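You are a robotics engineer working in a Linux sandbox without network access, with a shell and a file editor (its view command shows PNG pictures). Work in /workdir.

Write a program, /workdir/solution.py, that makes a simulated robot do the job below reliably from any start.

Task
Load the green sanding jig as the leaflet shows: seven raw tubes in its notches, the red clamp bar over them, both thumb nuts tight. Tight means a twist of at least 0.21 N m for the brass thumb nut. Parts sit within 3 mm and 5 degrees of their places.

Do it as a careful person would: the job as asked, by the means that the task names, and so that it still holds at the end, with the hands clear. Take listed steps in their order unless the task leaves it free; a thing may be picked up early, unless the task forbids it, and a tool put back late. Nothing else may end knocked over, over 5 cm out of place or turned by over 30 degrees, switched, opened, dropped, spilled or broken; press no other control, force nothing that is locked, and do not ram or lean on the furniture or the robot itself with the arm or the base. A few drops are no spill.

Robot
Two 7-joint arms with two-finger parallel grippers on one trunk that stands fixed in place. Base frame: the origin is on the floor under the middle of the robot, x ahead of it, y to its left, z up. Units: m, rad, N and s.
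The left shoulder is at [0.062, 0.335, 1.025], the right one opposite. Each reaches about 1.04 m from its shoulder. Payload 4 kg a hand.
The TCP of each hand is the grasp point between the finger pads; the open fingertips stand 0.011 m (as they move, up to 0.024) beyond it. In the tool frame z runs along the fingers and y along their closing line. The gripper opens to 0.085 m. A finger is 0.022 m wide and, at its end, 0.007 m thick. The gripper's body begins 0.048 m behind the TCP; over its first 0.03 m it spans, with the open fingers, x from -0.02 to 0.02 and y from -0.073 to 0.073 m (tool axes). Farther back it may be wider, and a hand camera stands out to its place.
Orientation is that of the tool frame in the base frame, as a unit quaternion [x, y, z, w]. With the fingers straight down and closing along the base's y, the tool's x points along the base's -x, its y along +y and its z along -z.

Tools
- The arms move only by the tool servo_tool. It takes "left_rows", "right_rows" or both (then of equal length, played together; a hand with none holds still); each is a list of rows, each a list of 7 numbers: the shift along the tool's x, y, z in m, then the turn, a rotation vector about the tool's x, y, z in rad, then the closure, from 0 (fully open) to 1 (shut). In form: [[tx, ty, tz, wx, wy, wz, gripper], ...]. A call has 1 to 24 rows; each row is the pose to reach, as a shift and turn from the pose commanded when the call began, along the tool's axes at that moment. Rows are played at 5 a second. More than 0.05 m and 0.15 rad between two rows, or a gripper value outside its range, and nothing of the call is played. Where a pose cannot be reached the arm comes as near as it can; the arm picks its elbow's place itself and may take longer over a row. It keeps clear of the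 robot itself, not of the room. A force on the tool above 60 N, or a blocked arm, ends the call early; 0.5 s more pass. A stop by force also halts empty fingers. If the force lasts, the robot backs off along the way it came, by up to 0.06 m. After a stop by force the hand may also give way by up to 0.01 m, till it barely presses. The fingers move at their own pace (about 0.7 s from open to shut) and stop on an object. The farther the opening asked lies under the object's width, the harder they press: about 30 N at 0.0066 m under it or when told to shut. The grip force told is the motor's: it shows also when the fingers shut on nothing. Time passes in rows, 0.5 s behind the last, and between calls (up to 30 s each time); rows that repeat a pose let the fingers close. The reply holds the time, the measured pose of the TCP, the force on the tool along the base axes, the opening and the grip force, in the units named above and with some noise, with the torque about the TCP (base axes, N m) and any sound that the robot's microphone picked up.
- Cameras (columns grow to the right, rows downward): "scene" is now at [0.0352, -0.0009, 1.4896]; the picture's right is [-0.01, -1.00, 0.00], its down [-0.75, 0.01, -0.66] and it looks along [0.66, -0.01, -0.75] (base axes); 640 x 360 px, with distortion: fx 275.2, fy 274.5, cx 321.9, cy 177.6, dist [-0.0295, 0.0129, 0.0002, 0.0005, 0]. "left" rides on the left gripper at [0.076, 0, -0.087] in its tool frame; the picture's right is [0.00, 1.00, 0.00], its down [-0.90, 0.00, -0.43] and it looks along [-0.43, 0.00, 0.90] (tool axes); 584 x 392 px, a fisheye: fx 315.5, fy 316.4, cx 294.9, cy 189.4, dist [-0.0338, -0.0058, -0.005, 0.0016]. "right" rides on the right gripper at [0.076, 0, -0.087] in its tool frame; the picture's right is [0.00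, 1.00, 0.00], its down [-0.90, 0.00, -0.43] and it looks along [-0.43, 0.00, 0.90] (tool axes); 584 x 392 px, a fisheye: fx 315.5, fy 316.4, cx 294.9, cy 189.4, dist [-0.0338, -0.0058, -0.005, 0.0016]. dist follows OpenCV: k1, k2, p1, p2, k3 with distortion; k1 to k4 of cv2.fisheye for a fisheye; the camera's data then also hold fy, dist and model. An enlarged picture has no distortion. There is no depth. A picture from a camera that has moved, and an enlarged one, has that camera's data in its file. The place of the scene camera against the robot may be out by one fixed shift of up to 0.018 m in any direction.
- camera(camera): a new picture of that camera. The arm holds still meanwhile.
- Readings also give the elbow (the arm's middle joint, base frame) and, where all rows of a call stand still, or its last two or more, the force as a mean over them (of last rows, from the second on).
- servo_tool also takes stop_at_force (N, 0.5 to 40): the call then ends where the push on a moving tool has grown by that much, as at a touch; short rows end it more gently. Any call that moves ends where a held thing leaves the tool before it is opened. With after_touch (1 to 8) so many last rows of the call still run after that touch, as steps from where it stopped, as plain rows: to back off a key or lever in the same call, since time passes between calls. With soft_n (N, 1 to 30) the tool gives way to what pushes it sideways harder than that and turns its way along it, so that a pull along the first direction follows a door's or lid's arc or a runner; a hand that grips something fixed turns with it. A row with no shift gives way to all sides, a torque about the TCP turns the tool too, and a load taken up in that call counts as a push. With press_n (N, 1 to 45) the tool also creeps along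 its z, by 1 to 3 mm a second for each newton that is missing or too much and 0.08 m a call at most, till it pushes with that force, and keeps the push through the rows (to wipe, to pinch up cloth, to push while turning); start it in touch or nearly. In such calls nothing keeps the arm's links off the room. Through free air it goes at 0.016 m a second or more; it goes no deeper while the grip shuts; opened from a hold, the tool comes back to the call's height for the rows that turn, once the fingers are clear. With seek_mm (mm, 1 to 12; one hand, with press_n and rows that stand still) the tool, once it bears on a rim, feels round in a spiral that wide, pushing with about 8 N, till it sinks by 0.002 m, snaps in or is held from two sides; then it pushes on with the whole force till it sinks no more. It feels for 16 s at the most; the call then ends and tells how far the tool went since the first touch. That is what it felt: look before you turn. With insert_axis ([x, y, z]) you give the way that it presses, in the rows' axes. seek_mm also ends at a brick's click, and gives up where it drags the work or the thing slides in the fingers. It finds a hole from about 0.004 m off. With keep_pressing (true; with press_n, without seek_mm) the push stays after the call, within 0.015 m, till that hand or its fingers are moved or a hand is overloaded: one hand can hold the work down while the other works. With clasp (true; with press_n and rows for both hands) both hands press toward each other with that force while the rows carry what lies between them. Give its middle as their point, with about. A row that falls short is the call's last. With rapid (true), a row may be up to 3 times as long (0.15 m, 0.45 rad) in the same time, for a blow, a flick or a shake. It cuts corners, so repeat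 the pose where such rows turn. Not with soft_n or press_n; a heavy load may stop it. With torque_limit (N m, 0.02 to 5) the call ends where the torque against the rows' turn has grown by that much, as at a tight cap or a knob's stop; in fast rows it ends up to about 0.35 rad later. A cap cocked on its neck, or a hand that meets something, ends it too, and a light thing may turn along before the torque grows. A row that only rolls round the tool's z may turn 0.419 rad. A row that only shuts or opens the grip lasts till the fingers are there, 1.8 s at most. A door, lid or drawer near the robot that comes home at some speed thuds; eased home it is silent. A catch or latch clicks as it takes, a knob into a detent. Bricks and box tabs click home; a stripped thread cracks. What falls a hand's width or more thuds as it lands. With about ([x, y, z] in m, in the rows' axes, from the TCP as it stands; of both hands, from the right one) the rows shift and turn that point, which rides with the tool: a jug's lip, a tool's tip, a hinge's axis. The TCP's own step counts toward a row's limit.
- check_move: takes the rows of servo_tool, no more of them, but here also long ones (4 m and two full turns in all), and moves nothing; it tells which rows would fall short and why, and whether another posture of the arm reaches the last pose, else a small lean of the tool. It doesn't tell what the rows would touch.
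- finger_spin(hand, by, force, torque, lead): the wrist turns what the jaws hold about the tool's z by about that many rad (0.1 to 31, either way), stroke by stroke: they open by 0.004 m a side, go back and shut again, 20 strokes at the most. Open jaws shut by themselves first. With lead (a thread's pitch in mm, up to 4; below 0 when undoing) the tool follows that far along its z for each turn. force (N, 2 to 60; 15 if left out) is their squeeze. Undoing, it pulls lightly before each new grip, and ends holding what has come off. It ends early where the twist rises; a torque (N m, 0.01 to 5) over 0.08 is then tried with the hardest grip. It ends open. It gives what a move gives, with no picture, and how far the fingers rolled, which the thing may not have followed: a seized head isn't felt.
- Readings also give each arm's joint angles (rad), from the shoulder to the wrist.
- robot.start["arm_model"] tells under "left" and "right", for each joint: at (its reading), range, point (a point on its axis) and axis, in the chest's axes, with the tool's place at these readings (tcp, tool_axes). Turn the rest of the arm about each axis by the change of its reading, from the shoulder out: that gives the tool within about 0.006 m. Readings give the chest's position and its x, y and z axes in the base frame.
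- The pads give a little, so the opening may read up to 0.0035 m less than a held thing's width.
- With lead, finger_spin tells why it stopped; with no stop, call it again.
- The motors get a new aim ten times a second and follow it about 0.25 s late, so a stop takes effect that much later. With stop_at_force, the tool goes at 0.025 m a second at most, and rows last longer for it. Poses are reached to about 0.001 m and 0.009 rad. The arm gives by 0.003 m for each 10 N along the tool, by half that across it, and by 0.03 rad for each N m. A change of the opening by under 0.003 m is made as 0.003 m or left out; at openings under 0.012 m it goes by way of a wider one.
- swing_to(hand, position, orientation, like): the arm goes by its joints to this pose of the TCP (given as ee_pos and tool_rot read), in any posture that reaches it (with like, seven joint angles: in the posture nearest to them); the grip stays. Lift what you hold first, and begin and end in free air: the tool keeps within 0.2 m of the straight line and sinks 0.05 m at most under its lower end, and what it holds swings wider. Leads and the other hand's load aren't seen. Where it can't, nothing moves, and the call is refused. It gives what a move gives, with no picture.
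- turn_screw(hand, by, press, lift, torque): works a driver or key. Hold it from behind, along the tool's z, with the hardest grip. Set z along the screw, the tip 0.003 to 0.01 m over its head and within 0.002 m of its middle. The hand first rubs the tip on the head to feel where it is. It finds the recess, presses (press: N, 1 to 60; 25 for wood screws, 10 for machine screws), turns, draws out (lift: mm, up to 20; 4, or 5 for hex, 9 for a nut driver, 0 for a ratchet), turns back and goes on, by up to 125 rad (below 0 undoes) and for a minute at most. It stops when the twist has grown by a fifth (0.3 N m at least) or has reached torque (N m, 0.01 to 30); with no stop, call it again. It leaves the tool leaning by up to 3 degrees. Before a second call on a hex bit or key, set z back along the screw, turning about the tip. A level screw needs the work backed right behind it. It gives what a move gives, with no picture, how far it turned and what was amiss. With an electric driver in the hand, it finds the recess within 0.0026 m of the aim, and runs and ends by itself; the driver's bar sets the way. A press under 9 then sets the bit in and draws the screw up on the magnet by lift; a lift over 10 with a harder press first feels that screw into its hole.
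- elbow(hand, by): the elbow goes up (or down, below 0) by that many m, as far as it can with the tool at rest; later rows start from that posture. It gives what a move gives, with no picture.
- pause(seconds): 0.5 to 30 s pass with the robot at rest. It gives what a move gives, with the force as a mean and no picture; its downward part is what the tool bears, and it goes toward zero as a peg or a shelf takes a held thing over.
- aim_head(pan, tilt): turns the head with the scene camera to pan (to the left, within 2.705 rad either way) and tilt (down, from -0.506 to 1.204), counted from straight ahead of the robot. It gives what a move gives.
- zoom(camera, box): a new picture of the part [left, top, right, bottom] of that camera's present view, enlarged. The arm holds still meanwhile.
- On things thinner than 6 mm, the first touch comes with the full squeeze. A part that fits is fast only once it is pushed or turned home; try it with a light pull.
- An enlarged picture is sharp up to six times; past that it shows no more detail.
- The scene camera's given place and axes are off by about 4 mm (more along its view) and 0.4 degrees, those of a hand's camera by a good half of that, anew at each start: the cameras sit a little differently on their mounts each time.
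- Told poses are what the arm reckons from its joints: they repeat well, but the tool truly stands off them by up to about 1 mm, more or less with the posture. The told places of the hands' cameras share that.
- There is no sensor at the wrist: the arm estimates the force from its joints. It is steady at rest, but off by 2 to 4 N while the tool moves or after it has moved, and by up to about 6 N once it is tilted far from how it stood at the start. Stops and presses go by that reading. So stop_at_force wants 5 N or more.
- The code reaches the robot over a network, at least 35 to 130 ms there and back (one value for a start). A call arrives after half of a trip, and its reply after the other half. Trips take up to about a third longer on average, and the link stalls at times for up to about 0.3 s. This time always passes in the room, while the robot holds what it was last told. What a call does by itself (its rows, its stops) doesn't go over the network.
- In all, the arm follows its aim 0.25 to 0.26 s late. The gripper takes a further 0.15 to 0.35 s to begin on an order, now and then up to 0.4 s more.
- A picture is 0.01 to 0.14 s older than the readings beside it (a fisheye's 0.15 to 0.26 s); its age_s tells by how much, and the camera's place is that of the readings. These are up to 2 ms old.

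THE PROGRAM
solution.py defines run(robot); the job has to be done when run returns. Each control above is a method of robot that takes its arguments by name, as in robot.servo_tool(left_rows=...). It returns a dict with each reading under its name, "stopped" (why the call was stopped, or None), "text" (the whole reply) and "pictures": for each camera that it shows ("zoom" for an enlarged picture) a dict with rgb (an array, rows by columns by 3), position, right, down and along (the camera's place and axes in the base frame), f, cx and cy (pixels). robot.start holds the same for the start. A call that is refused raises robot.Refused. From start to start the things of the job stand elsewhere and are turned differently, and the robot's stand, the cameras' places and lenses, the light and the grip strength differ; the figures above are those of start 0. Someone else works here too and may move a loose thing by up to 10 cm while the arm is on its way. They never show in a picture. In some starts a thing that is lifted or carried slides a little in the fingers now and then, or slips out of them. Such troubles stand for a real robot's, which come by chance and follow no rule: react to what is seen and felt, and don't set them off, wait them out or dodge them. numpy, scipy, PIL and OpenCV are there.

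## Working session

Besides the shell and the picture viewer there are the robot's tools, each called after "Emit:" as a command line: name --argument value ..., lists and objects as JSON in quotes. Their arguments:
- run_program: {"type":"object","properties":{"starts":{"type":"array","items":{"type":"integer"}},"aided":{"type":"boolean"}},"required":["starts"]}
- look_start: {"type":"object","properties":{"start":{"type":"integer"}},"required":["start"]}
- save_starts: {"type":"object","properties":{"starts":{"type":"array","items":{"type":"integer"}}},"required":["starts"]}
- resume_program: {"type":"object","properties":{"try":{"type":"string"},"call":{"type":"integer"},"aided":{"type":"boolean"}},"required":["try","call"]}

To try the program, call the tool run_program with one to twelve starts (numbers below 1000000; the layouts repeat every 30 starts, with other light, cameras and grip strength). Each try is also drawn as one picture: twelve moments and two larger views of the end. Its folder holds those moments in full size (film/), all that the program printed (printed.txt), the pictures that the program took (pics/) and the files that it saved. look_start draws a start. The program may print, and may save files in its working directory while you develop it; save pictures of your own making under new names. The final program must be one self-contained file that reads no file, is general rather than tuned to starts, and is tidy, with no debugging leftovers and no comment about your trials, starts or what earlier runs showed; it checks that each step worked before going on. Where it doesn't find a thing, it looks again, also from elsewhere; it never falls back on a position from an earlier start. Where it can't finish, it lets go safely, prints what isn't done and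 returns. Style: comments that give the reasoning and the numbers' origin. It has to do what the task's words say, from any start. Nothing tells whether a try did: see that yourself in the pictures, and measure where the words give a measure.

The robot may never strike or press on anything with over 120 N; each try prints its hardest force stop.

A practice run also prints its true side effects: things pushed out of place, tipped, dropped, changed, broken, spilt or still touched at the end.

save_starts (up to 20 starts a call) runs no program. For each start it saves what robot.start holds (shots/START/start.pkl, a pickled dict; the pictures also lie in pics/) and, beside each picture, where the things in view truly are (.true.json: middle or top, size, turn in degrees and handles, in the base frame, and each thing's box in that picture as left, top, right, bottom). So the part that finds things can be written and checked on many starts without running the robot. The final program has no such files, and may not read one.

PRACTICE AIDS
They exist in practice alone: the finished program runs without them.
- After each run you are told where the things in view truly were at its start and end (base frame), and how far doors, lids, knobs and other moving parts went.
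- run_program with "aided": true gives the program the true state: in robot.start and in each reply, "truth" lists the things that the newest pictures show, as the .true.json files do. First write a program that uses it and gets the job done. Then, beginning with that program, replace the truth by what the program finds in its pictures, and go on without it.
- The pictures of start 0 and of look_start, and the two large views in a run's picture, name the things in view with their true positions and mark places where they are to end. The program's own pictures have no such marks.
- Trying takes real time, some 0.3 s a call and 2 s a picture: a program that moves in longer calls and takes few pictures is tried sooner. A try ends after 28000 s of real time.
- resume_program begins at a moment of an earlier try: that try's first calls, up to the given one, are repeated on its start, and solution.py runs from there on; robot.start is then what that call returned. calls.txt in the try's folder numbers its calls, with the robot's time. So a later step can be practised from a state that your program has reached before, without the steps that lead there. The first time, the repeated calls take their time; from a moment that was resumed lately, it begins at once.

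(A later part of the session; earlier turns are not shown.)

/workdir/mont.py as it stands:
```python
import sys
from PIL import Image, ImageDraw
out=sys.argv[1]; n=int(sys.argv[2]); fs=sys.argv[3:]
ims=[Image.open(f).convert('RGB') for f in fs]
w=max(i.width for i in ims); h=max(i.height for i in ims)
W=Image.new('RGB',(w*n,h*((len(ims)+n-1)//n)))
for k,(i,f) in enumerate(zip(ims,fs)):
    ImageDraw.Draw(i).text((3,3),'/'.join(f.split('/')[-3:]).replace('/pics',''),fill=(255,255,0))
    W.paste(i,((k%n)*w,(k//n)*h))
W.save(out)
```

```bash
cd /workdir; d=$(ls -d runs/* | tail -1); cut -c1-400 $d/printed.txt | tail -n 52;  python3 mont.py tmp/m.png 2 $d/pics/*_zoom.png $(ls $d/pics/*left.png | tail -1)
```

```text
tube 4 grip [-0.6  0.5 -0. ] 0.0 1 [0.756, 0.769] 0.0124 [-1.8 -2.3  0.9]
   lift [-0.8  0.5 -0.1] 0.0 1 [0.816, 0.829] 0.0124 [-3.8 -0.4  0.3]
   over [-0.5  0.6 -0.2] 0.0 1 [0.811, 0.825] 0.0124 [-1.8 -1.9 -0.6]
   low  [-0.3  0.4 -0.3] 0.0 1 [0.775, 0.79] 0.0124 [-2.8 -1.7 -0.2]
   stop right [0.6802 0.     0.7752] [6.808e-01 3.000e-04 7.812e-01] [-2.4 -1.   0.7] stopped in row 12 (right hand): the force on the tool changed by as mu
   down [-0.6 -0.3 -0. ] 0.0 1 [0.762, 0.775] 0.0124 [-2.4 -1.   0.7]
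grip 0.022 0.0216 0.0 None [-5.1 -3.2  1.5] 
grip 0.0 0.0124 34.7 None [-4.9 -2.2  0.6] 
tube 5 grip [-0.3 -0.3 -0.2] 0.0 1 [0.756, 0.769] 0.0124 [-4.9 -2.2  0.6]
   lift [-0.5  0.3  0.3] 0.0 1 [0.816, 0.829] 0.0124 [-2.6 -0.7  1.6]
   over [-0.   0.1 -0.4] 0.0 1 [0.813, 0.826] 0.0124 [-2.6 -2.4 -0.8]
   low  [-0.7  0.5  0.9] 0.0 1 [0.776, 0.79] 0.0124 [-2.5 -0.4  2.2]
   stop right [ 0.6802 -0.028   0.7752] [ 0.6808 -0.0284  0.7811] [-3.3 -1.9  2.5] stopped in row 12 (right hand): the force on the tool changed by as mu
   down [-0.6  0.4  0. ] 0.0 1 [0.762, 0.775] 0.0124 [-3.3 -1.9  2.5]
grip 0.022 0.0216 0.1 None [-2.2 -3.7  0.6] 
grip 0.0 0.0124 35.1 None [-2.6 -2.2  0.9] 
tube 6 grip [-0.2  0.5 -0.3] 0.0 1 [0.756, 0.769] 0.0124 [-2.6 -2.2  0.9]
   lift [-0.7 -0.1 -0.5] 0.0 1 [0.814, 0.829] 0.0124 [-3.1 -1.6  0. ]
   over [-0.3  0.1 -0.7] 0.0 1 [0.811, 0.826] 0.0124 [-3.1 -1.1  0.8]
   low  [-0.4  0.6 -0.2] 0.0 1 [0.775, 0.789] 0.0124 [-3.5 -1.6  1. ]
   stop right [ 0.6802 -0.056   0.7752] [ 0.6807 -0.0558  0.7816] [-3.7 -1.1  1.7] stopped in row 11 (right hand): the force on the tool changed by as mu
   down [-0.5  0.8 -0.4] 0.0 1 [0.762, 0.775] 0.0124 [-3.7 -1.1  1.7]
grip 0.022 0.0216 0.0 None [-2.6 -3.9  1.4] 
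grip 0 0.024 34.7 None [-5.   1.1  7.7] 
bar grip [-1.6 -0.4 -7. ] -7.0 0 [0.74, 0.752] 0.024 [-5.   1.1  7.7]
   lift [-1.6  0.  -7.3] -7.0 0 [0.806, 0.819] 0.024 [-2.6  0.8 -2.4]
   over [-0.2  1.  -6.9] -90.0 0 [0.818, 0.831] 0.024 [-2.9  2.2 -3.1]
   low [-0.3  0.8 -6.6] -90.0 0 [0.801, 0.813] 0.024 [-2.3  2.1 -3. ]
   stop left [0.576  0.0331 0.7894] [0.5761 0.0316 0.8015] [-0.1  1.8 -0.7] stopped in row 18 (left hand): the force on the tool changed by as muc
   down [-0.1  0.6 -6.4] -90.0 0 [0.774, 0.787] 0.024 [-0.1  1.8 -0.7]
[ 1.00000000e-04 -1.54346711e-03  7.10940931e-03]
grip 0.04 0.0405 0.1 None [-0.3  1.4 -0.7] 
   after [  0.1   0.8 -79.5] -90.0 0 [0.774, 0.787] 0.0405 [-0.2  1.   0.5]
grip 0 0.0284 35.0 None [-0.9  0.8 -0.6] 
nut grip [0.  0.1 0.1] 115.0 0 [0.74, 0.756] 0.0284 [-0.9  0.8 -0.6]
   lift [-0.6 -0.5 -0.1] 115.0 0 [0.815, 0.831] 0.0284 [-1.2  2.7 -1.4]
   over [ 0.1 -0.3  0.5] 114.0 0 [0.809, 0.825] 0.0284 [-0.8  0.8 -2. ]
clock: 181.3
 stopped in row 5 (left hand): it sank and bears again, or is held from two sides; the commanded pose is now the measured one [0.5754 0.1413 0.8197]
   seek [-0.3 -0.2  1.3] 112.0 0 [0.794, 0.81] 0.0284 [-1.1 -0.3 -0.4]
clock: 245.2
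 None [0.5752 0.141  0.8166] 2.89 ['stopped', 'text', 'clock', 'chest position', 'chest axes', 'head pan, tilt', 'fingers rolled', 'strokes', 'truth', 'pictures']
   spin [-0.3 -0.2  1.4] -81.0 0 [0.791, 0.807] 0.0421 [-3.2 -0.3 -1.5]
clock: 304.4
 None [0.575  0.1413 0.814 ] 2.904 ['stopped', 'text', 'clock', 'chest position', 'chest axes', 'head pan, tilt', 'fingers rolled', 'strokes', 'truth', 'pictures']
   spin [-0.2 -0.2  1. ] -83.0 0 [0.788, 0.804] 0.0421 [-0.7  1.3 -0.6]
clock: 381.1
 None [0.5758 0.1409 0.8121] 2.927 ['stopped', 'text', 'clock', 'chest position', 'chest axes', 'head pan, tilt', 'fingers rolled', 'strokes', 'truth', 'pictures']
   spin [-0.9  0.2 -0.1] 96.0 0 [0.785, 0.801] 0.0421 [-2.1  1.1 -2. ]
clock: 403.0
 the twist at the wrist rose to the torque asked for [0.5757 0.1407 0.8119] 0.78 ['stopped', 'text', 'clock', 'chest position', 'chest axes', 'head pan, tilt', 'fingers rolled', 'strokes', 'truth', 'pictures']
   spin [-0.9  0.4  0.1] 73.0 0 [0.785, 0.801] 0.0424 [-3.   0.  -1.8]
```

View /workdir/tmp/m.png

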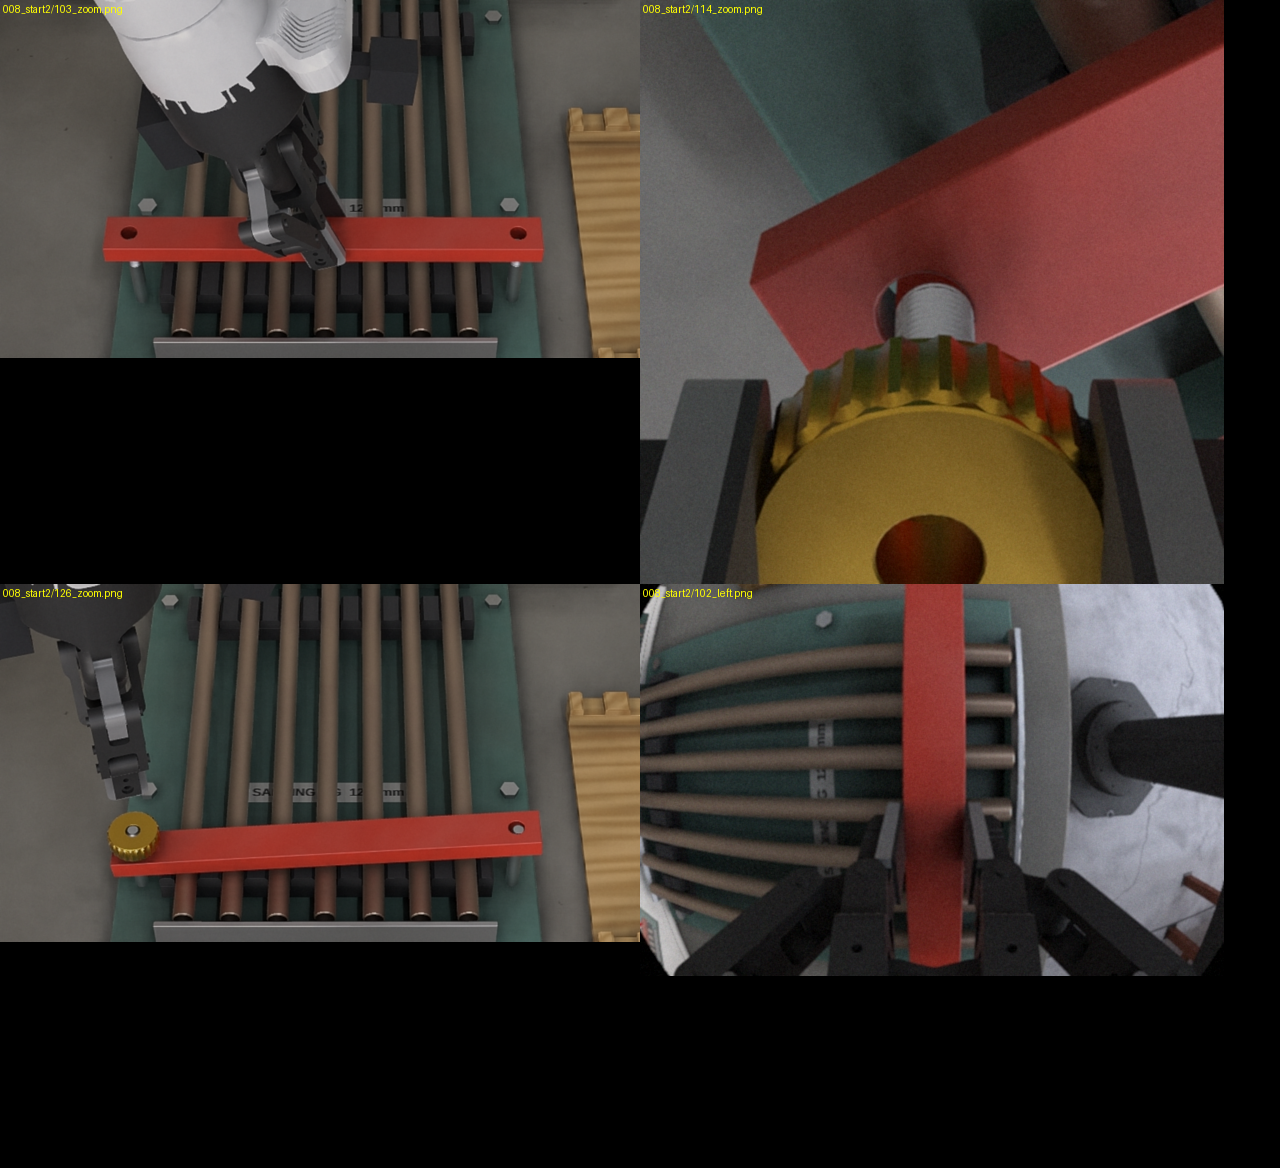

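```bash
cd /workdir; ls; echo ------; cat base.py; echo ------; cat dev.py; echo -----; cat solution.py | tail -80
```

```text
base.py
dev.py
mont.py
pics
runs
shots
solution.py
start0
t1.py
t2.py
t_ba.py
t_kin.py
tmp
------
import numpy as np, pickle, cv2
from scipy.spatial.transform import Rotation as Rot

def attitude(heading=0.0, tilt=0.0, roll=0.0):
    return Rot.from_euler('ZXY', [heading, roll, -tilt]) * Rot.from_euler('x', np.pi)

class Arm:
    def __init__(s, robot, name):
        s.r, s.n, s.g = robot, name, 0.0
        s.read(robot.start)
    def read(s, o):
        n=s.n
        s.p=np.array(o[n+'_ee_pos']); s.R=Rot.from_quat(o[n+'_tool_rot']); s.q=np.array(o[n+'_joint angles']); s.gap=o[n+'_finger_gap']; s.f=np.array(o[n+'_force']); s.elbow=o[n+'_elbow']
        s.last=o
        return o
    def go(s, p, R=None, gap=None, step=0.04, **kw):
        R = s.R if R is None else R
        if gap is not None: s.g=float(np.clip(1-gap/0.085,0,1))
        p=np.array(p,float)
        d = s.R.inv().apply(p-s.p); w = (s.R.inv()*R).as_rotvec()
        n = int(max(np.linalg.norm(d)/step, np.linalg.norm(w)/0.14, 0))+1
        assert n<=24
        rows = [list(d*(i+1)/n)+list(w*(i+1)/n)+[s.g] for i in range(n)]
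        if len(rows)<23: rows += rows[-1:]*2
        o = s.read(s.r.servo_tool(**{s.n+'_rows': rows}, **kw))
        print(s.n, np.round(p,4), o['stopped'], 'err',np.round((s.p-p)*1000,1), np.round((s.R*R.inv()).as_rotvec(),4), s.q, s.elbow, s.gap, s.f, o['text'].split('clock')[0])
        return o
    def grip(s,gap):
        s.g=float(np.clip(1-gap/0.085,0,1))
        o=s.read(s.r.servo_tool(**{s.n+'_rows': [[0,0,0,0,0,0,s.g]]}))
        print('grip',gap,s.gap,o[s.n+'_grasp_force'],o['stopped'],s.f,o['text'].split('clock')[0])
        return o
    def view(s, cam, R):
        return s.go(np.array(cam)-R.apply([0.076,0,-0.087]),R)
    def shot(s,*boxes):
        for b in boxes: o=s.r.zoom(camera=s.n, box=b)
        return o
------
import json, numpy as np, cv2, glob
from PIL import Image
def load(path):
    path=path.replace('.png','').replace('.json','')
    d=json.load(open(path+'.json'))
    d={k:(np.array(v) if isinstance(v,list) else v) for k,v in d.items()}
    d['rgb']=np.array(Image.open(path+'.png').convert('RGB'))
    return d
def axes(p): return np.array([p['right'],p['down'],p['along']])
def ray(p,u,v):
    x=(u-p['cx'])/p['f']; y=(v-p['cy'])/p.get('fy',p['f'])
    if p.get('model')=='fisheye':
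        x,y=cv2.fisheye.undistortPoints(np.array([[[x,y]]]),np.eye(3),p['dist'])[0,0]
    elif p.get('model')=='radial':
        x,y=cv2.undistortPoints(np.array([[[x,y]]]),np.eye(3),p['dist'])[0,0]
    d=np.array([x,y,1])@axes(p); return d/np.linalg.norm(d)
def tri(*obs):
    A=np.zeros((3,3));b=np.zeros(3);Ms=[]
    for p,u,v in obs:
        d=ray(p,u,v);M=np.eye(3)-np.outer(d,d);A+=M;b+=M@p['position'];Ms.append((M,p['position']))
    X=np.linalg.solve(A,b)
    return np.round(X*1000,1),[round(1000*float(np.linalg.norm(M@(X-c))),2) for M,c in Ms]
def onz(p,u,v,z):
    d=ray(p,u,v);return np.round(1000*(p['position']+d*(z-p['position'][2])/d[2]),1)
def proj(p,X):
    X=np.asarray(X,float); c=(X-p['position'])@axes(p).T
    x,y=c[...,0]/c[...,2],c[...,1]/c[...,2]
    if p.get('model')=='fisheye':
        r=np.hypot(x,y)+1e-12;t=np.arctan(r);k=p['dist']
        s=t*(1+k[0]*t**2+k[1]*t**4+k[2]*t**6+k[3]*t**8)/r;x,y=x*s,y*s
    elif p.get('model')=='radial':
        k=p['dist'];r2=x*x+y*y;s=1+k[0]*r2+k[1]*r2**2+k[4]*r2**3
        x,y=x*s+2*k[2]*x*y+k[3]*(r2+2*x*x),y*s+k[2]*(r2+2*y*y)+2*k[3]*x*y
    return np.stack([x*p['f']+p['cx'],y*p.get('fy',p['f'])+p['cy']],-1)
def ortho(p,x0,x1,y0,y1,z,res=0.001):
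    X,Y=np.meshgrid(np.arange(x1,x0,-res),np.arange(y1,y0,-res),indexing='ij')
    uv=proj(p,np.stack([X,Y,np.full_like(X,z)],-1)).astype(np.float32)
    return cv2.remap(p['rgb'],uv[...,0],uv[...,1],cv2.INTER_LINEAR),X,Y
-----
        s.p=np.array(o[n+'_ee_pos']); s.R=Rot.from_quat(o[n+'_tool_rot']); s.q=np.array(o[n+'_joint angles']); s.gap=o[n+'_finger_gap']; s.f=np.array(o[n+'_force']); s.elbow=o[n+'_elbow']
        s.last=o
        return o
    def go(s, p, R=None, gap=None, step=0.04, **kw):
        R = s.R if R is None else R
        if gap is not None: s.g=float(np.clip(1-gap/0.085,0,1))
        p=np.array(p,float)
        d = s.R.inv().apply(p-s.p); w = (s.R.inv()*R).as_rotvec()
        n = int(max(np.linalg.norm(d)/step, np.linalg.norm(w)/0.14, 0))+1
        assert n<=24
        rows = [list(d*(i+1)/n)+list(w*(i+1)/n)+[s.g] for i in range(n)]
        if len(rows)<23: rows += rows[-1:]*2
        o = s.read(s.r.servo_tool(**{s.n+'_rows': rows}, **kw))
        if o['stopped']: print('   stop',s.n,np.round(p,4),s.p,s.f,o['stopped'][:70])
        return o
    def grip(s,gap):
        s.g=float(np.clip(1-gap/0.085,0,1))
        o=s.read(s.r.servo_tool(**{s.n+'_rows': [[0,0,0,0,0,0,s.g]]}))
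        print('grip',gap,s.gap,o[s.n+'_grasp_force'],o['stopped'],s.f,o['text'].split('clock')[0])
        return o
    def view(s, cam, R):
        return s.go(np.array(cam)-R.apply([0.076,0,-0.087]),R)
    def shot(s,*boxes):
        for b in boxes: o=s.r.zoom(camera=s.n, box=b)
        return o
def near(o,name,p):
    T=[t for t in o['truth'] if t['name']==name]
    if not T: return None
    return min(T,key=lambda t:np.linalg.norm(np.array(t['centre'])-p))
def rel(tag,A,name,d):
    c=A.p+A.R.apply([0,0,d]); t=near(A.last,name,c)
    if t: print(tag,np.round((t['centre']-c)*1000,1),t['yaw'],t['tilt'],t['foot_top_z'],A.gap,A.f)
def run(robot):
    L, R = Arm(robot,'left'), Arm(robot,'right')
    L.go([0.40,0.25,1.05],attitude(-1.57)); L.go([0.42,0.25,1.05],attitude(0,0.3))
    R.go([0.45,-0.25,1.05],attitude(1.57)); R.go([0.45,-0.33,1.05],attitude(0,0.3))
    robot.aim_head(pan=0,tilt=0.85)
    o=robot.camera(camera='scene'); truth=o['truth']
    T=sorted([t for t in truth if t['name']=='raw tube'],key=lambda t:-t['centre'][1])
    for k,t in enumerate(T):
        A=attitude(np.radians(t['yaw']),0.35); B=attitude(0,0.35)
        g=np.array(t['centre'])-A.apply([0,0,0.014])
        R.go(g+[0,0,0.05],A,gap=0.024)
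        R.go(g,A,step=0.01,stop_at_force=8)
        R.grip(0.0); rel(f'tube {k} grip',R,'raw tube',.014)
        R.go(g+[0,0,0.06],A); rel('   lift',R,'raw tube',.014)
        t=np.array([0.685,0.028+0.028*(3-k),0.768])-B.apply([0,0,0.014])
        R.go(t+[0,0,0.05],B); rel('   over',R,'raw tube',.014)
        R.go(t+[0,0,0.015],B); rel('   low ',R,'raw tube',.014)
        R.go(t-[0,0,0.006],B,step=0.002,stop_at_force=6); rel('   down',R,'raw tube',.014)
        R.grip(0.022)
        R.go(t+[0,0,0.06],B)
    R.go([0.45,-0.33,1.05],attitude(0,0.3))
    o=robot.camera(camera='scene'); truth=o['truth']
    b=near(o,'red clamp bar',[0,0,0]); yaw=(b['yaw']+90)%180-90
    A=attitude(np.radians(yaw),0.35); B=attitude(-np.pi/2,0.35)
    g=np.array(b['centre'])-A.apply([0,0,0.015])
    L.go(g+[0,0,0.12],A,gap=0.04); L.go(g+[0,0,0.03],A); L.go(g,A,step=0.01,stop_at_force=8); L.grip(0); rel('bar grip',L,'red clamp bar',.015)
    L.go(g+[0,0,0.08],A); rel('   lift',L,'red clamp bar',.015)
    t=np.array([0.576,0.028,0.7803])-B.apply([0,0,0.015])
    L.go(t+[0,0,0.05],B); rel('   over',L,'red clamp bar',.015)
    L.go(t+[0,0,0.033],B); rel('   low',L,'red clamp bar',.015)
    robot.camera(camera='left'); robot.zoom(camera='scene',box=[260,150,370,215])
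    L.go(t-[0,0,0.005],B,step=0.002,stop_at_force=8); rel('   down',L,'red clamp bar',.015)
    print(L.p-t)
    L.grip(0.04); L.go(t+[0,0,0.08],B); rel('   after',L,'red clamp bar',.015)
    for n,y in zip(sorted([t for t in truth if t['name']=='brass thumb nut'],key=lambda t:t['centre'][0])[:1],(0.141,)):
        A=attitude(-0.5,0)
        g=np.array(n['centre'])-A.apply([0,0,0.019])
        L.go(g+[0,0,0.08],A,gap=0.045); L.go(g,A,step=0.01,stop_at_force=8); L.grip(0); rel('nut grip',L,'brass thumb nut',.019)
        L.go(g+[0,0,0.075],A); rel('   lift',L,'brass thumb nut',.019)
        t=np.array([0.576,y,0.811])-A.apply([0,0,0.019])
        L.go(t+[0,0,0.005],A); rel('   over',L,'brass thumb nut',.019)
        robot.zoom(camera='left',box=[235,140,355,260])
        o=L.read(robot.servo_tool(left_rows=[[0,0,0,0,0,0,1]]*5,press_n=6,seek_mm=4)); print(o['text'].split('left_ee')[0],o['stopped'],L.p); rel('   seek',L,'brass thumb nut',.019)
        for i in range(4):
            o=L.read(robot.finger_spin(hand='left',by=31,lead=1.25,torque=0.3)); print(o['text'].split('left_ee')[0],o['stopped'],L.p,L.q[6],[k for k in o if not k.startswith(('left_','right_'))]); rel('   spin',L,'brass thumb nut',.019)
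        L.g=0.4
        L.go(L.p+[0,0,0.08])
        robot.zoom(camera='scene',box=[260,150,370,215])
```

```bash
cd /workdir; cat t_kin.py; echo ------; cat t_ba.py; echo ------; cat mont.py; ls runs; ls shots/0 shots/0/pics; cat shots/0/pics/*scene.true.json | head -c 5000
```

```text
import pickle,re,numpy as np
from scipy.spatial.transform import Rotation as Rot
S=pickle.load(open('shots/2/start.pkl','rb'))
print(S['arm_model']['left']['at'])
def fk(side,q):
    m=S['arm_model'][side]; R=np.eye(3); t=np.array(S['chest position'])
    P=[];A=[]
    for i in range(7):
        a=np.array(m['axis'][i]);a/=np.linalg.norm(a);p=np.array(m['point'][i])
        P.append(R@p+t);A.append(R@a)
        Q=Rot.from_rotvec(a*(q[i]-m['at'][i])).as_matrix()
        t=t+R@(p-Q@p);R=R@Q
    return R@m['tcp']+t,R@np.array(m['tool_axes']).T,np.array(P),np.array(A)
last={s:np.array(S[s+'_joint angles']) for s in('left','right')}
for l in open('runs/006_start2/printed.txt'):
    w=l.split()
    if w and w[0] in last and 'None' in l:
        v=[np.array([float(x) for x in g.replace(',',' ').split()]) for g in re.findall(r'\[(.*?)\]',l)]
        s=w[0];q1=v[3];q=last[s].copy()
        p0,R0,_,_=fk(s,q);p1,R1,P1,_=fk(s,q1)
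        rv=Rot.from_matrix(R1@R0.T).as_rotvec()
        for k in range(1,61):
            f=min(k/55,1);pt=p0+(p1-p0)*f;Rt=Rot.from_rotvec(rv*f).as_matrix()@R0
            p,R,P,A=fk(s,q)
            J=np.vstack([np.cross(A,p-P).T,A.T])
            e=np.r_[pt-p,Rot.from_matrix(Rt@R.T).as_rotvec()]
            q+=J.T@np.linalg.solve(J@J.T+1e-5*np.eye(6),e)
        _,_,P,_=fk(s,q)
        print(s,np.round((p1-v[0]-v[1]/1000)*1000,1),'elbow err',np.round(P[3]-P1[3],3),np.round(q-q1,2), 'q6',q1[5])
        last[s]=q1
_,_,P,_=fk('left',np.zeros(7));print(P)
------
from dev import *
from scipy.spatial.transform import Rotation as Rot
from scipy.optimize import least_squares
import pickle
F=sorted(glob.glob('runs/006_start2/pics/*zoom.png'))
views=[(load(f),0) for f in F[:11]]+[(load(f),1) for f in F[14:25]]
views+=[(load(f'runs/005_start2/pics/{i:03d}_zoom'),0) for i in (9,12,15,19,22)]
def corr(p,m):
    A=axes(p); q=dict(p); q['position']=p['position']+m[:3]@A
    B=Rot.from_rotvec(m[3:]).as_matrix().T@A
    q['right'],q['down'],q['along']=B
    return q
def poly(c,n=4):
    X=[];N=[];T=[]
    for a,b in zip(c,np.roll(c,-1,0)):
        t=(b-a)/np.linalg.norm(b-a); k=max(2,int(round(np.linalg.norm(b-a)/0.01))) if n is None else n
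        for f in (np.arange(k)+1)/(k+1):
            X.append(a+(b-a)*f);T.append(t);N.append(np.cross(t,[0,0,1]))
    return np.array(X),np.array(N),np.array(T)
def model(g):
    out=[]
    for k in range(4):
        c=g[3*k:3*k+3]; a=np.radians(30+60*np.arange(6))
        out.append(poly(c+g[12]*np.stack([np.cos(a),np.sin(a),0*a],1),2))
    c=g[13:16]; u=np.array([np.cos(g[18]),np.sin(g[18]),0]);v=np.cross([0,0,1],u)
    cs=np.array([c+sx*g[16]*u+sy*g[17]*v for sx,sy in((-1,-1),(1,-1),(1,1),(-1,1))])
    out.append(poly(cs,6))
    return out
g=np.array([.647,-.087,.754, .822,-.087,.754, .822,.143,.754, .647,.143,.754, .006, .647,.028,.7502,.008,.054,0])
def sample(p,img,P):
    uv=proj(p,P).astype(np.float32); s=uv.shape[:-1]
    uv=uv.reshape(s[0],-1,2)
    return cv2.remap(img,uv[...,0],uv[...,1],cv2.INTER_LINEAR,borderValue=np.nan).reshape(s)
def prof(p,img,X,N,T,r):
    t=np.arange(-r,r+1e-6,0.0001)
    P=X[:,None,None]+t[None,:,None,None]*N[:,None,None]+np.array([-.0006,0,.0006])[None,None,:,None]*T[:,None,None]
    v=sample(p,img,P).mean(2)
    from scipy.ndimage import gaussian_filter1d
    return t,-gaussian_filter1d(v,2,axis=1,order=1,mode='nearest')
M=np.zeros((2,6))
for it in range(4):
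    obs=[]
    for vi,(p0,h) in enumerate(views):
        p=corr(p0,M[h]); img=np.log(p['rgb'][...,0].astype(np.float32)+8)
        for k,(X,N,T) in enumerate(model(g)):
            c=(X-p['position'])@axes(p).T; 
            if (c[:,1]/c[:,2]>0.125).any() and ((abs(c[:,0]/c[:,2])>0.28).any()): continue
            r=0.006 if it==0 else 0.002
            t,G=prof(p,img,X,N,T,r*1.5)
            if np.isnan(G).any(): continue
            s=np.arange(-r,r,0.0002); D=np.stack(np.meshgrid(s,s),-1).reshape(-1,2)
            idx=np.clip(np.round((D@N[:,:2].T-t[0])/0.0001).astype(int),0,len(t)-1)
            if it==0:
                sc=[np.nanmean(sample(p,img,(X-N*0.0006+np.r_[d,0])[None])-sample(p,img,(X+N*0.0006+np.r_[d,0])[None])) for d in D[::1]]
                d=D[np.nanargmax(sc)]
            else: d=np.zeros(2)
            Xs=X+np.r_[d,0]
            t,G=prof(p,img,Xs,N,T,0.001)
            i=np.clip(G.argmax(1),1,len(t)-2);j=np.arange(len(X));a,b,c=G[j,i-1],G[j,i],G[j,i+1]
            tt=t[i]+0.0001*np.clip(0.5*(a-c)/(a-2*b+c-1e-12),-1,1)
            E=Xs+tt[:,None]*N
            m=np.cross(E-p['position'],T);m/=np.linalg.norm(m,axis=1)[:,None]
            ok=(b>0.012)&(G.argmax(1)==i)
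            obs.append((vi,k,ok,m@axes(p).T))
    def res(x,full=False):
        gg=x[:19];MM=x[19:].reshape(2,6);mod=model(gg);out=[]
        for vi,k,ok,m in obs:
            p=corr(views[vi][0],MM[views[vi][1]])
            out.append((((mod[k][0]-p['position'])@axes(p).T)*m).sum(1)[ok]*1000)
        return out if full else np.concatenate(out)
    s=least_squares(res,np.r_[g,M.ravel()],loss='soft_l1',f_scale=0.3,x_scale=0.001)
    g=s.x[:19];M=s.x[19:].reshape(2,6)
    print(it,len(obs),np.sqrt(np.mean(s.fun**2)),np.median(abs(s.fun)))
np.set_printoptions(suppress=True,linewidth=150)
print(np.round(g*1000,2));print(np.round(M*1000,2))
r=res(s.x,True)
for vi in range(len(views)):
    print(vi,[(k,round(float(np.sqrt(np.mean(e**2))),2)) for (v,k,_,_),e in zip(obs,r) if v==vi and len(e)])
pickle.dump(M,open('tmp/M.pkl','wb'))
------
import sys
from PIL import Image, ImageDraw
out=sys.argv[1]; n=int(sys.argv[2]); fs=sys.argv[3:]
ims=[Image.open(f).convert('RGB') for f in fs]
w=max(i.width for i in ims); h=max(i.height for i in ims)
W=Image.new('RGB',(w*n,h*((len(ims)+n-1)//n)))
for k,(i,f) in enumerate(zip(ims,fs)):
    ImageDraw.Draw(i).text((3,3),'/'.join(f.split('/')[-3:]).replace('/pics',''),fill=(255,255,0))
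    W.paste(i,((k%n)*w,(k//n)*h))
W.save(out)
002_start1
004_start2
005_start2
006_start2
007_start2
008_start2
shots/0:
pics
start.pkl

shots/0/pics:
000_left.json
000_left.png
000_left.true.json
000_right.json
000_right.png
000_right.true.json
000_scene.json
000_scene.png
000_scene.true.json
{"time_s": 0.0, "things": [{"name": "raw tube", "centre": [0.706, -0.374, 0.762], "size": [0.3, 0.012, 0.012], "yaw": -2.0, "tilt": 0, "foot_top_z": [0.756, 0.768], "box": [418, 145, 441, 210]}, {"name": "raw tube", "centre": [0.707, -0.343, 0.762], "size": [0.3, 0.012, 0.012], "yaw": -2.0, "tilt": 0, "foot_top_z": [0.756, 0.768], "box": [411, 145, 431, 210]}, {"name": "raw tube", "centre": [0.709, -0.312, 0.762], "size": [0.3, 0.012, 0.012], "yaw": -2.0, "tilt": 0, "foot_top_z": [0.756, 0.768], "box": [403, 145, 422, 209]}, {"name": "raw tube", "centre": [0.71, -0.281, 0.762], "size": [0.3, 0.012, 0.012], "yaw": -2.0, "tilt": 0, "foot_top_z": [0.756, 0.768], "box": [395, 144, 412, 209]}, {"name": "raw tube", "centre": [0.711, -0.25, 0.762], "size": [0.3, 0.012, 0.012], "yaw": -2.0, "tilt": 0, "foot_top_z": [0.756, 0.768], "box": [388, 144, 403, 209]}, {"name": "raw tube", "centre": [0.712, -0.219, 0.762], "size": [0.3, 0.012, 0.012], "yaw": -2.0, "tilt": 0, "foot_top_z": [0.756, 0.768], "box": [379, 144, 393, 209]}, {"name": "raw tube", "centre": [0.714, -0.188, 0.762], "size": [0.3, 0.012, 0.012], "yaw": -2.0, "tilt": 0, "foot_top_z": [0.756, 0.768], "box": [372, 144, 384, 208]}, {"name": "red clamp bar", "centre": [0.755, 0.157, 0.746], "size": [0.254, 0.024, 0.012], "yaw": 2.0, "tilt": 0, "foot_top_z": [0.74, 0.752]}, {"name": "brass thumb nut", "centre": [0.584, 0.228, 0.748], "size": [0.029, 0.029, 0.016], "yaw": -80.0, "tilt": 0, "foot_top_z": [0.74, 0.756], "box": [252, 202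, 261, 210]}, {"name": "brass thumb nut", "centre": [0.708, 0.257, 0.748], "size": [0.029, 0.029, 0.016], "yaw": -104.0, "tilt": 0, "foot_top_z": [0.74, 0.756], "box": [250, 174, 258, 182]}, {"name": "long wooden cradle", "centre": [0.71, -0.281, 0.751], "size": [0.208, 0.218, 0.022], "yaw": -2.0, "tilt": 0, "foot_top_z": [0.74, 0.762], "box": [369, 154, 440, 202]}]}
```

```bash
cd /workdir; ls runs/008_start2 runs/008_start2/pics runs/008_start2/film; tail -40 runs/008_start2/printed.txt | cut -c1-400; tail -15 runs/008_start2/calls.txt | cut -c1-250
```

```text
runs/008_start2:
calls.txt
film
film.png
pics
printed.txt
solution.py

runs/008_start2/film:
00_0s.png
01_15s.png
02_32s.png
03_48s.png
04_66s.png
05_82s.png
06_99s.png
07_121s.png
08_138s.png
09_165s.png
10_304s.png
11_404s.png

runs/008_start2/pics:
000_left.json
000_left.png
000_right.json
000_right.png
000_scene.json
000_scene.png
008_scene.json
008_scene.png
093_scene.json
093_scene.png
102_left.json
102_left.png
103_zoom.json
103_zoom.png
114_zoom.json
114_zoom.png
126_zoom.json
126_zoom.png
   stop right [ 0.6802 -0.028   0.7752] [ 0.6808 -0.0284  0.7811] [-3.3 -1.9  2.5] stopped in row 12 (right hand): the force on the tool changed by as mu
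   down [-0.6  0.4  0. ] 0.0 1 [0.762, 0.775] 0.0124 [-3.3 -1.9  2.5]
grip 0.022 0.0216 0.1 None [-2.2 -3.7  0.6] 
grip 0.0 0.0124 35.1 None [-2.6 -2.2  0.9] 
tube 6 grip [-0.2  0.5 -0.3] 0.0 1 [0.756, 0.769] 0.0124 [-2.6 -2.2  0.9]
   lift [-0.7 -0.1 -0.5] 0.0 1 [0.814, 0.829] 0.0124 [-3.1 -1.6  0. ]
   over [-0.3  0.1 -0.7] 0.0 1 [0.811, 0.826] 0.0124 [-3.1 -1.1  0.8]
   low  [-0.4  0.6 -0.2] 0.0 1 [0.775, 0.789] 0.0124 [-3.5 -1.6  1. ]
   stop right [ 0.6802 -0.056   0.7752] [ 0.6807 -0.0558  0.7816] [-3.7 -1.1  1.7] stopped in row 11 (right hand): the force on the tool changed by as mu
   down [-0.5  0.8 -0.4] 0.0 1 [0.762, 0.775] 0.0124 [-3.7 -1.1  1.7]
grip 0.022 0.0216 0.0 None [-2.6 -3.9  1.4] 
grip 0 0.024 34.7 None [-5.   1.1  7.7] 
bar grip [-1.6 -0.4 -7. ] -7.0 0 [0.74, 0.752] 0.024 [-5.   1.1  7.7]
   lift [-1.6  0.  -7.3] -7.0 0 [0.806, 0.819] 0.024 [-2.6  0.8 -2.4]
   over [-0.2  1.  -6.9] -90.0 0 [0.818, 0.831] 0.024 [-2.9  2.2 -3.1]
   low [-0.3  0.8 -6.6] -90.0 0 [0.801, 0.813] 0.024 [-2.3  2.1 -3. ]
   stop left [0.576  0.0331 0.7894] [0.5761 0.0316 0.8015] [-0.1  1.8 -0.7] stopped in row 18 (left hand): the force on the tool changed by as muc
   down [-0.1  0.6 -6.4] -90.0 0 [0.774, 0.787] 0.024 [-0.1  1.8 -0.7]
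[ 1.00000000e-04 -1.54346711e-03  7.10940931e-03]
grip 0.04 0.0405 0.1 None [-0.3  1.4 -0.7] 
   after [  0.1   0.8 -79.5] -90.0 0 [0.774, 0.787] 0.0405 [-0.2  1.   0.5]
grip 0 0.0284 35.0 None [-0.9  0.8 -0.6] 
nut grip [0.  0.1 0.1] 115.0 0 [0.74, 0.756] 0.0284 [-0.9  0.8 -0.6]
   lift [-0.6 -0.5 -0.1] 115.0 0 [0.815, 0.831] 0.0284 [-1.2  2.7 -1.4]
   over [ 0.1 -0.3  0.5] 114.0 0 [0.809, 0.825] 0.0284 [-0.8  0.8 -2. ]
clock: 181.3
 stopped in row 5 (left hand): it sank and bears again, or is held from two sides; the commanded pose is now the measured one [0.5754 0.1413 0.8197]
   seek [-0.3 -0.2  1.3] 112.0 0 [0.794, 0.81] 0.0284 [-1.1 -0.3 -0.4]
clock: 245.2
 None [0.5752 0.141  0.8166] 2.89 ['stopped', 'text', 'clock', 'chest position', 'chest axes', 'head pan, tilt', 'fingers rolled', 'strokes', 'truth', 'pictures']
   spin [-0.3 -0.2  1.4] -81.0 0 [0.791, 0.807] 0.0421 [-3.2 -0.3 -1.5]
clock: 304.4
 None [0.575  0.1413 0.814 ] 2.904 ['stopped', 'text', 'clock', 'chest position', 'chest axes', 'head pan, tilt', 'fingers rolled', 'strokes', 'truth', 'pictures']
   spin [-0.2 -0.2  1. ] -83.0 0 [0.788, 0.804] 0.0421 [-0.7  1.3 -0.6]
clock: 381.1
 None [0.5758 0.1409 0.8121] 2.927 ['stopped', 'text', 'clock', 'chest position', 'chest axes', 'head pan, tilt', 'fingers rolled', 'strokes', 'truth', 'pictures']
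   spin [-0.9  0.2 -0.1] 96.0 0 [0.785, 0.801] 0.0421 [-2.1  1.1 -2. ]
clock: 403.0
 the twist at the wrist rose to the torque asked for [0.5757 0.1407 0.8119] 0.78 ['stopped', 'text', 'clock', 'chest position', 'chest axes', 'head pan, tilt', 'fingers rolled', 'strokes', 'truth', 'pictures']
   spin [-0.9  0.4  0.1] 73.0 0 [0.785, 0.801] 0.0424 [-3.   0.  -1.8]
82 157.0 s servo_tool
83 158.4 s servo_tool
84 161.1 s servo_tool
85 165.3 s servo_tool
86 166.9 s servo_tool
87 168.3 s servo_tool
88 170.4 s servo_tool
89 170.5 s zoom
90 181.3 s servo_tool
91 245.2 s finger_spin
92 304.4 s finger_spin
93 381.1 s finger_spin
94 403.0 s finger_spin
95 404.4 s servo_tool
96 404.4 s zoom
```

View /workdir/runs/008_start2/film.png

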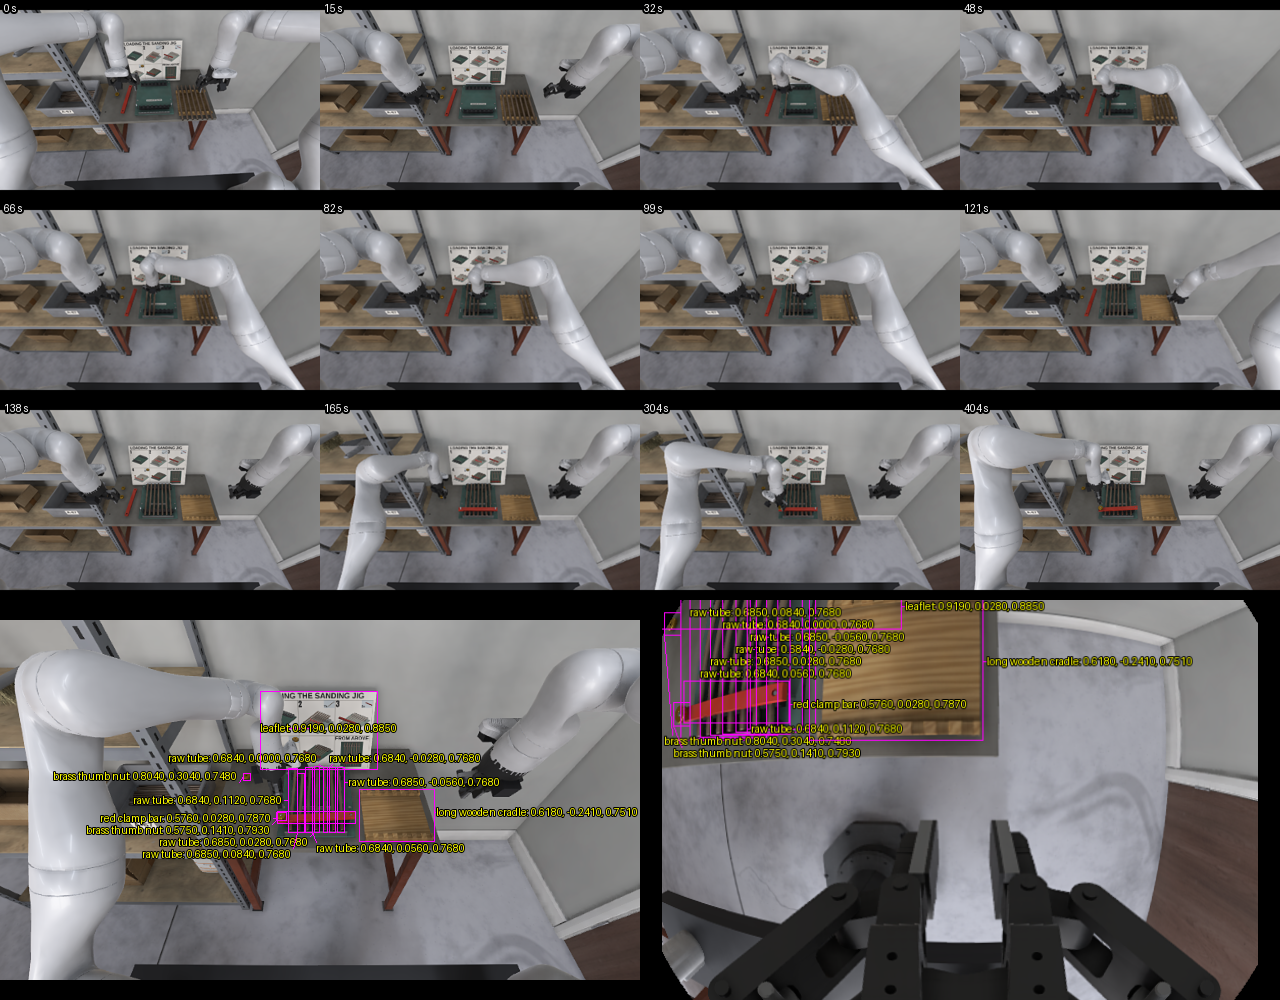

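```bash
cd /workdir; python mont.py tmp/m.png 2 runs/008_start2/pics/{008_scene,103_zoom,102_left,114_zoom,126_zoom,093_scene}.png; ls runs/006_start2/pics | grep png | tr '\n' ' '; ls runs/007_start2/pics | grep png | tr '\n' ' '; ls runs/005_start2/pics | grep png | tr '\n' ' '
```

```text
000_left.png 000_right.png 000_scene.png 008_zoom.png 011_zoom.png 013_zoom.png 016_zoom.png 018_zoom.png 021_zoom.png 023_zoom.png 025_zoom.png 028_zoom.png 030_zoom.png 033_zoom.png 035_zoom.png 038_zoom.png 042_zoom.png 047_zoom.png 049_zoom.png 052_zoom.png 054_zoom.png 057_zoom.png 059_zoom.png 061_zoom.png 064_zoom.png 066_zoom.png 068_zoom.png 070_zoom.png 073_zoom.png 074_zoom.png 076_zoom.png 078_zoom.png 000_left.png 000_right.png 000_scene.png 059_scene.png 060_right.png 061_zoom.png 063_scene.png 066_scene.png 069_scene.png 075_scene.png 077_scene.png 080_scene.png 083_scene.png 089_scene.png 091_scene.png 094_scene.png 097_scene.png 100_zoom.png 102_zoom.png 105_zoom.png 000_left.png 000_right.png 000_scene.png 008_right.png 009_zoom.png 011_right.png 012_zoom.png 014_right.png 015_zoom.png 018_right.png 019_zoom.png 021_right.png 022_zoom.png 029_right.png 030_zoom.png 034_right.png 035_zoom.png 037_right.png 038_zoom.png 040_right.png 041_zoom.png 
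```

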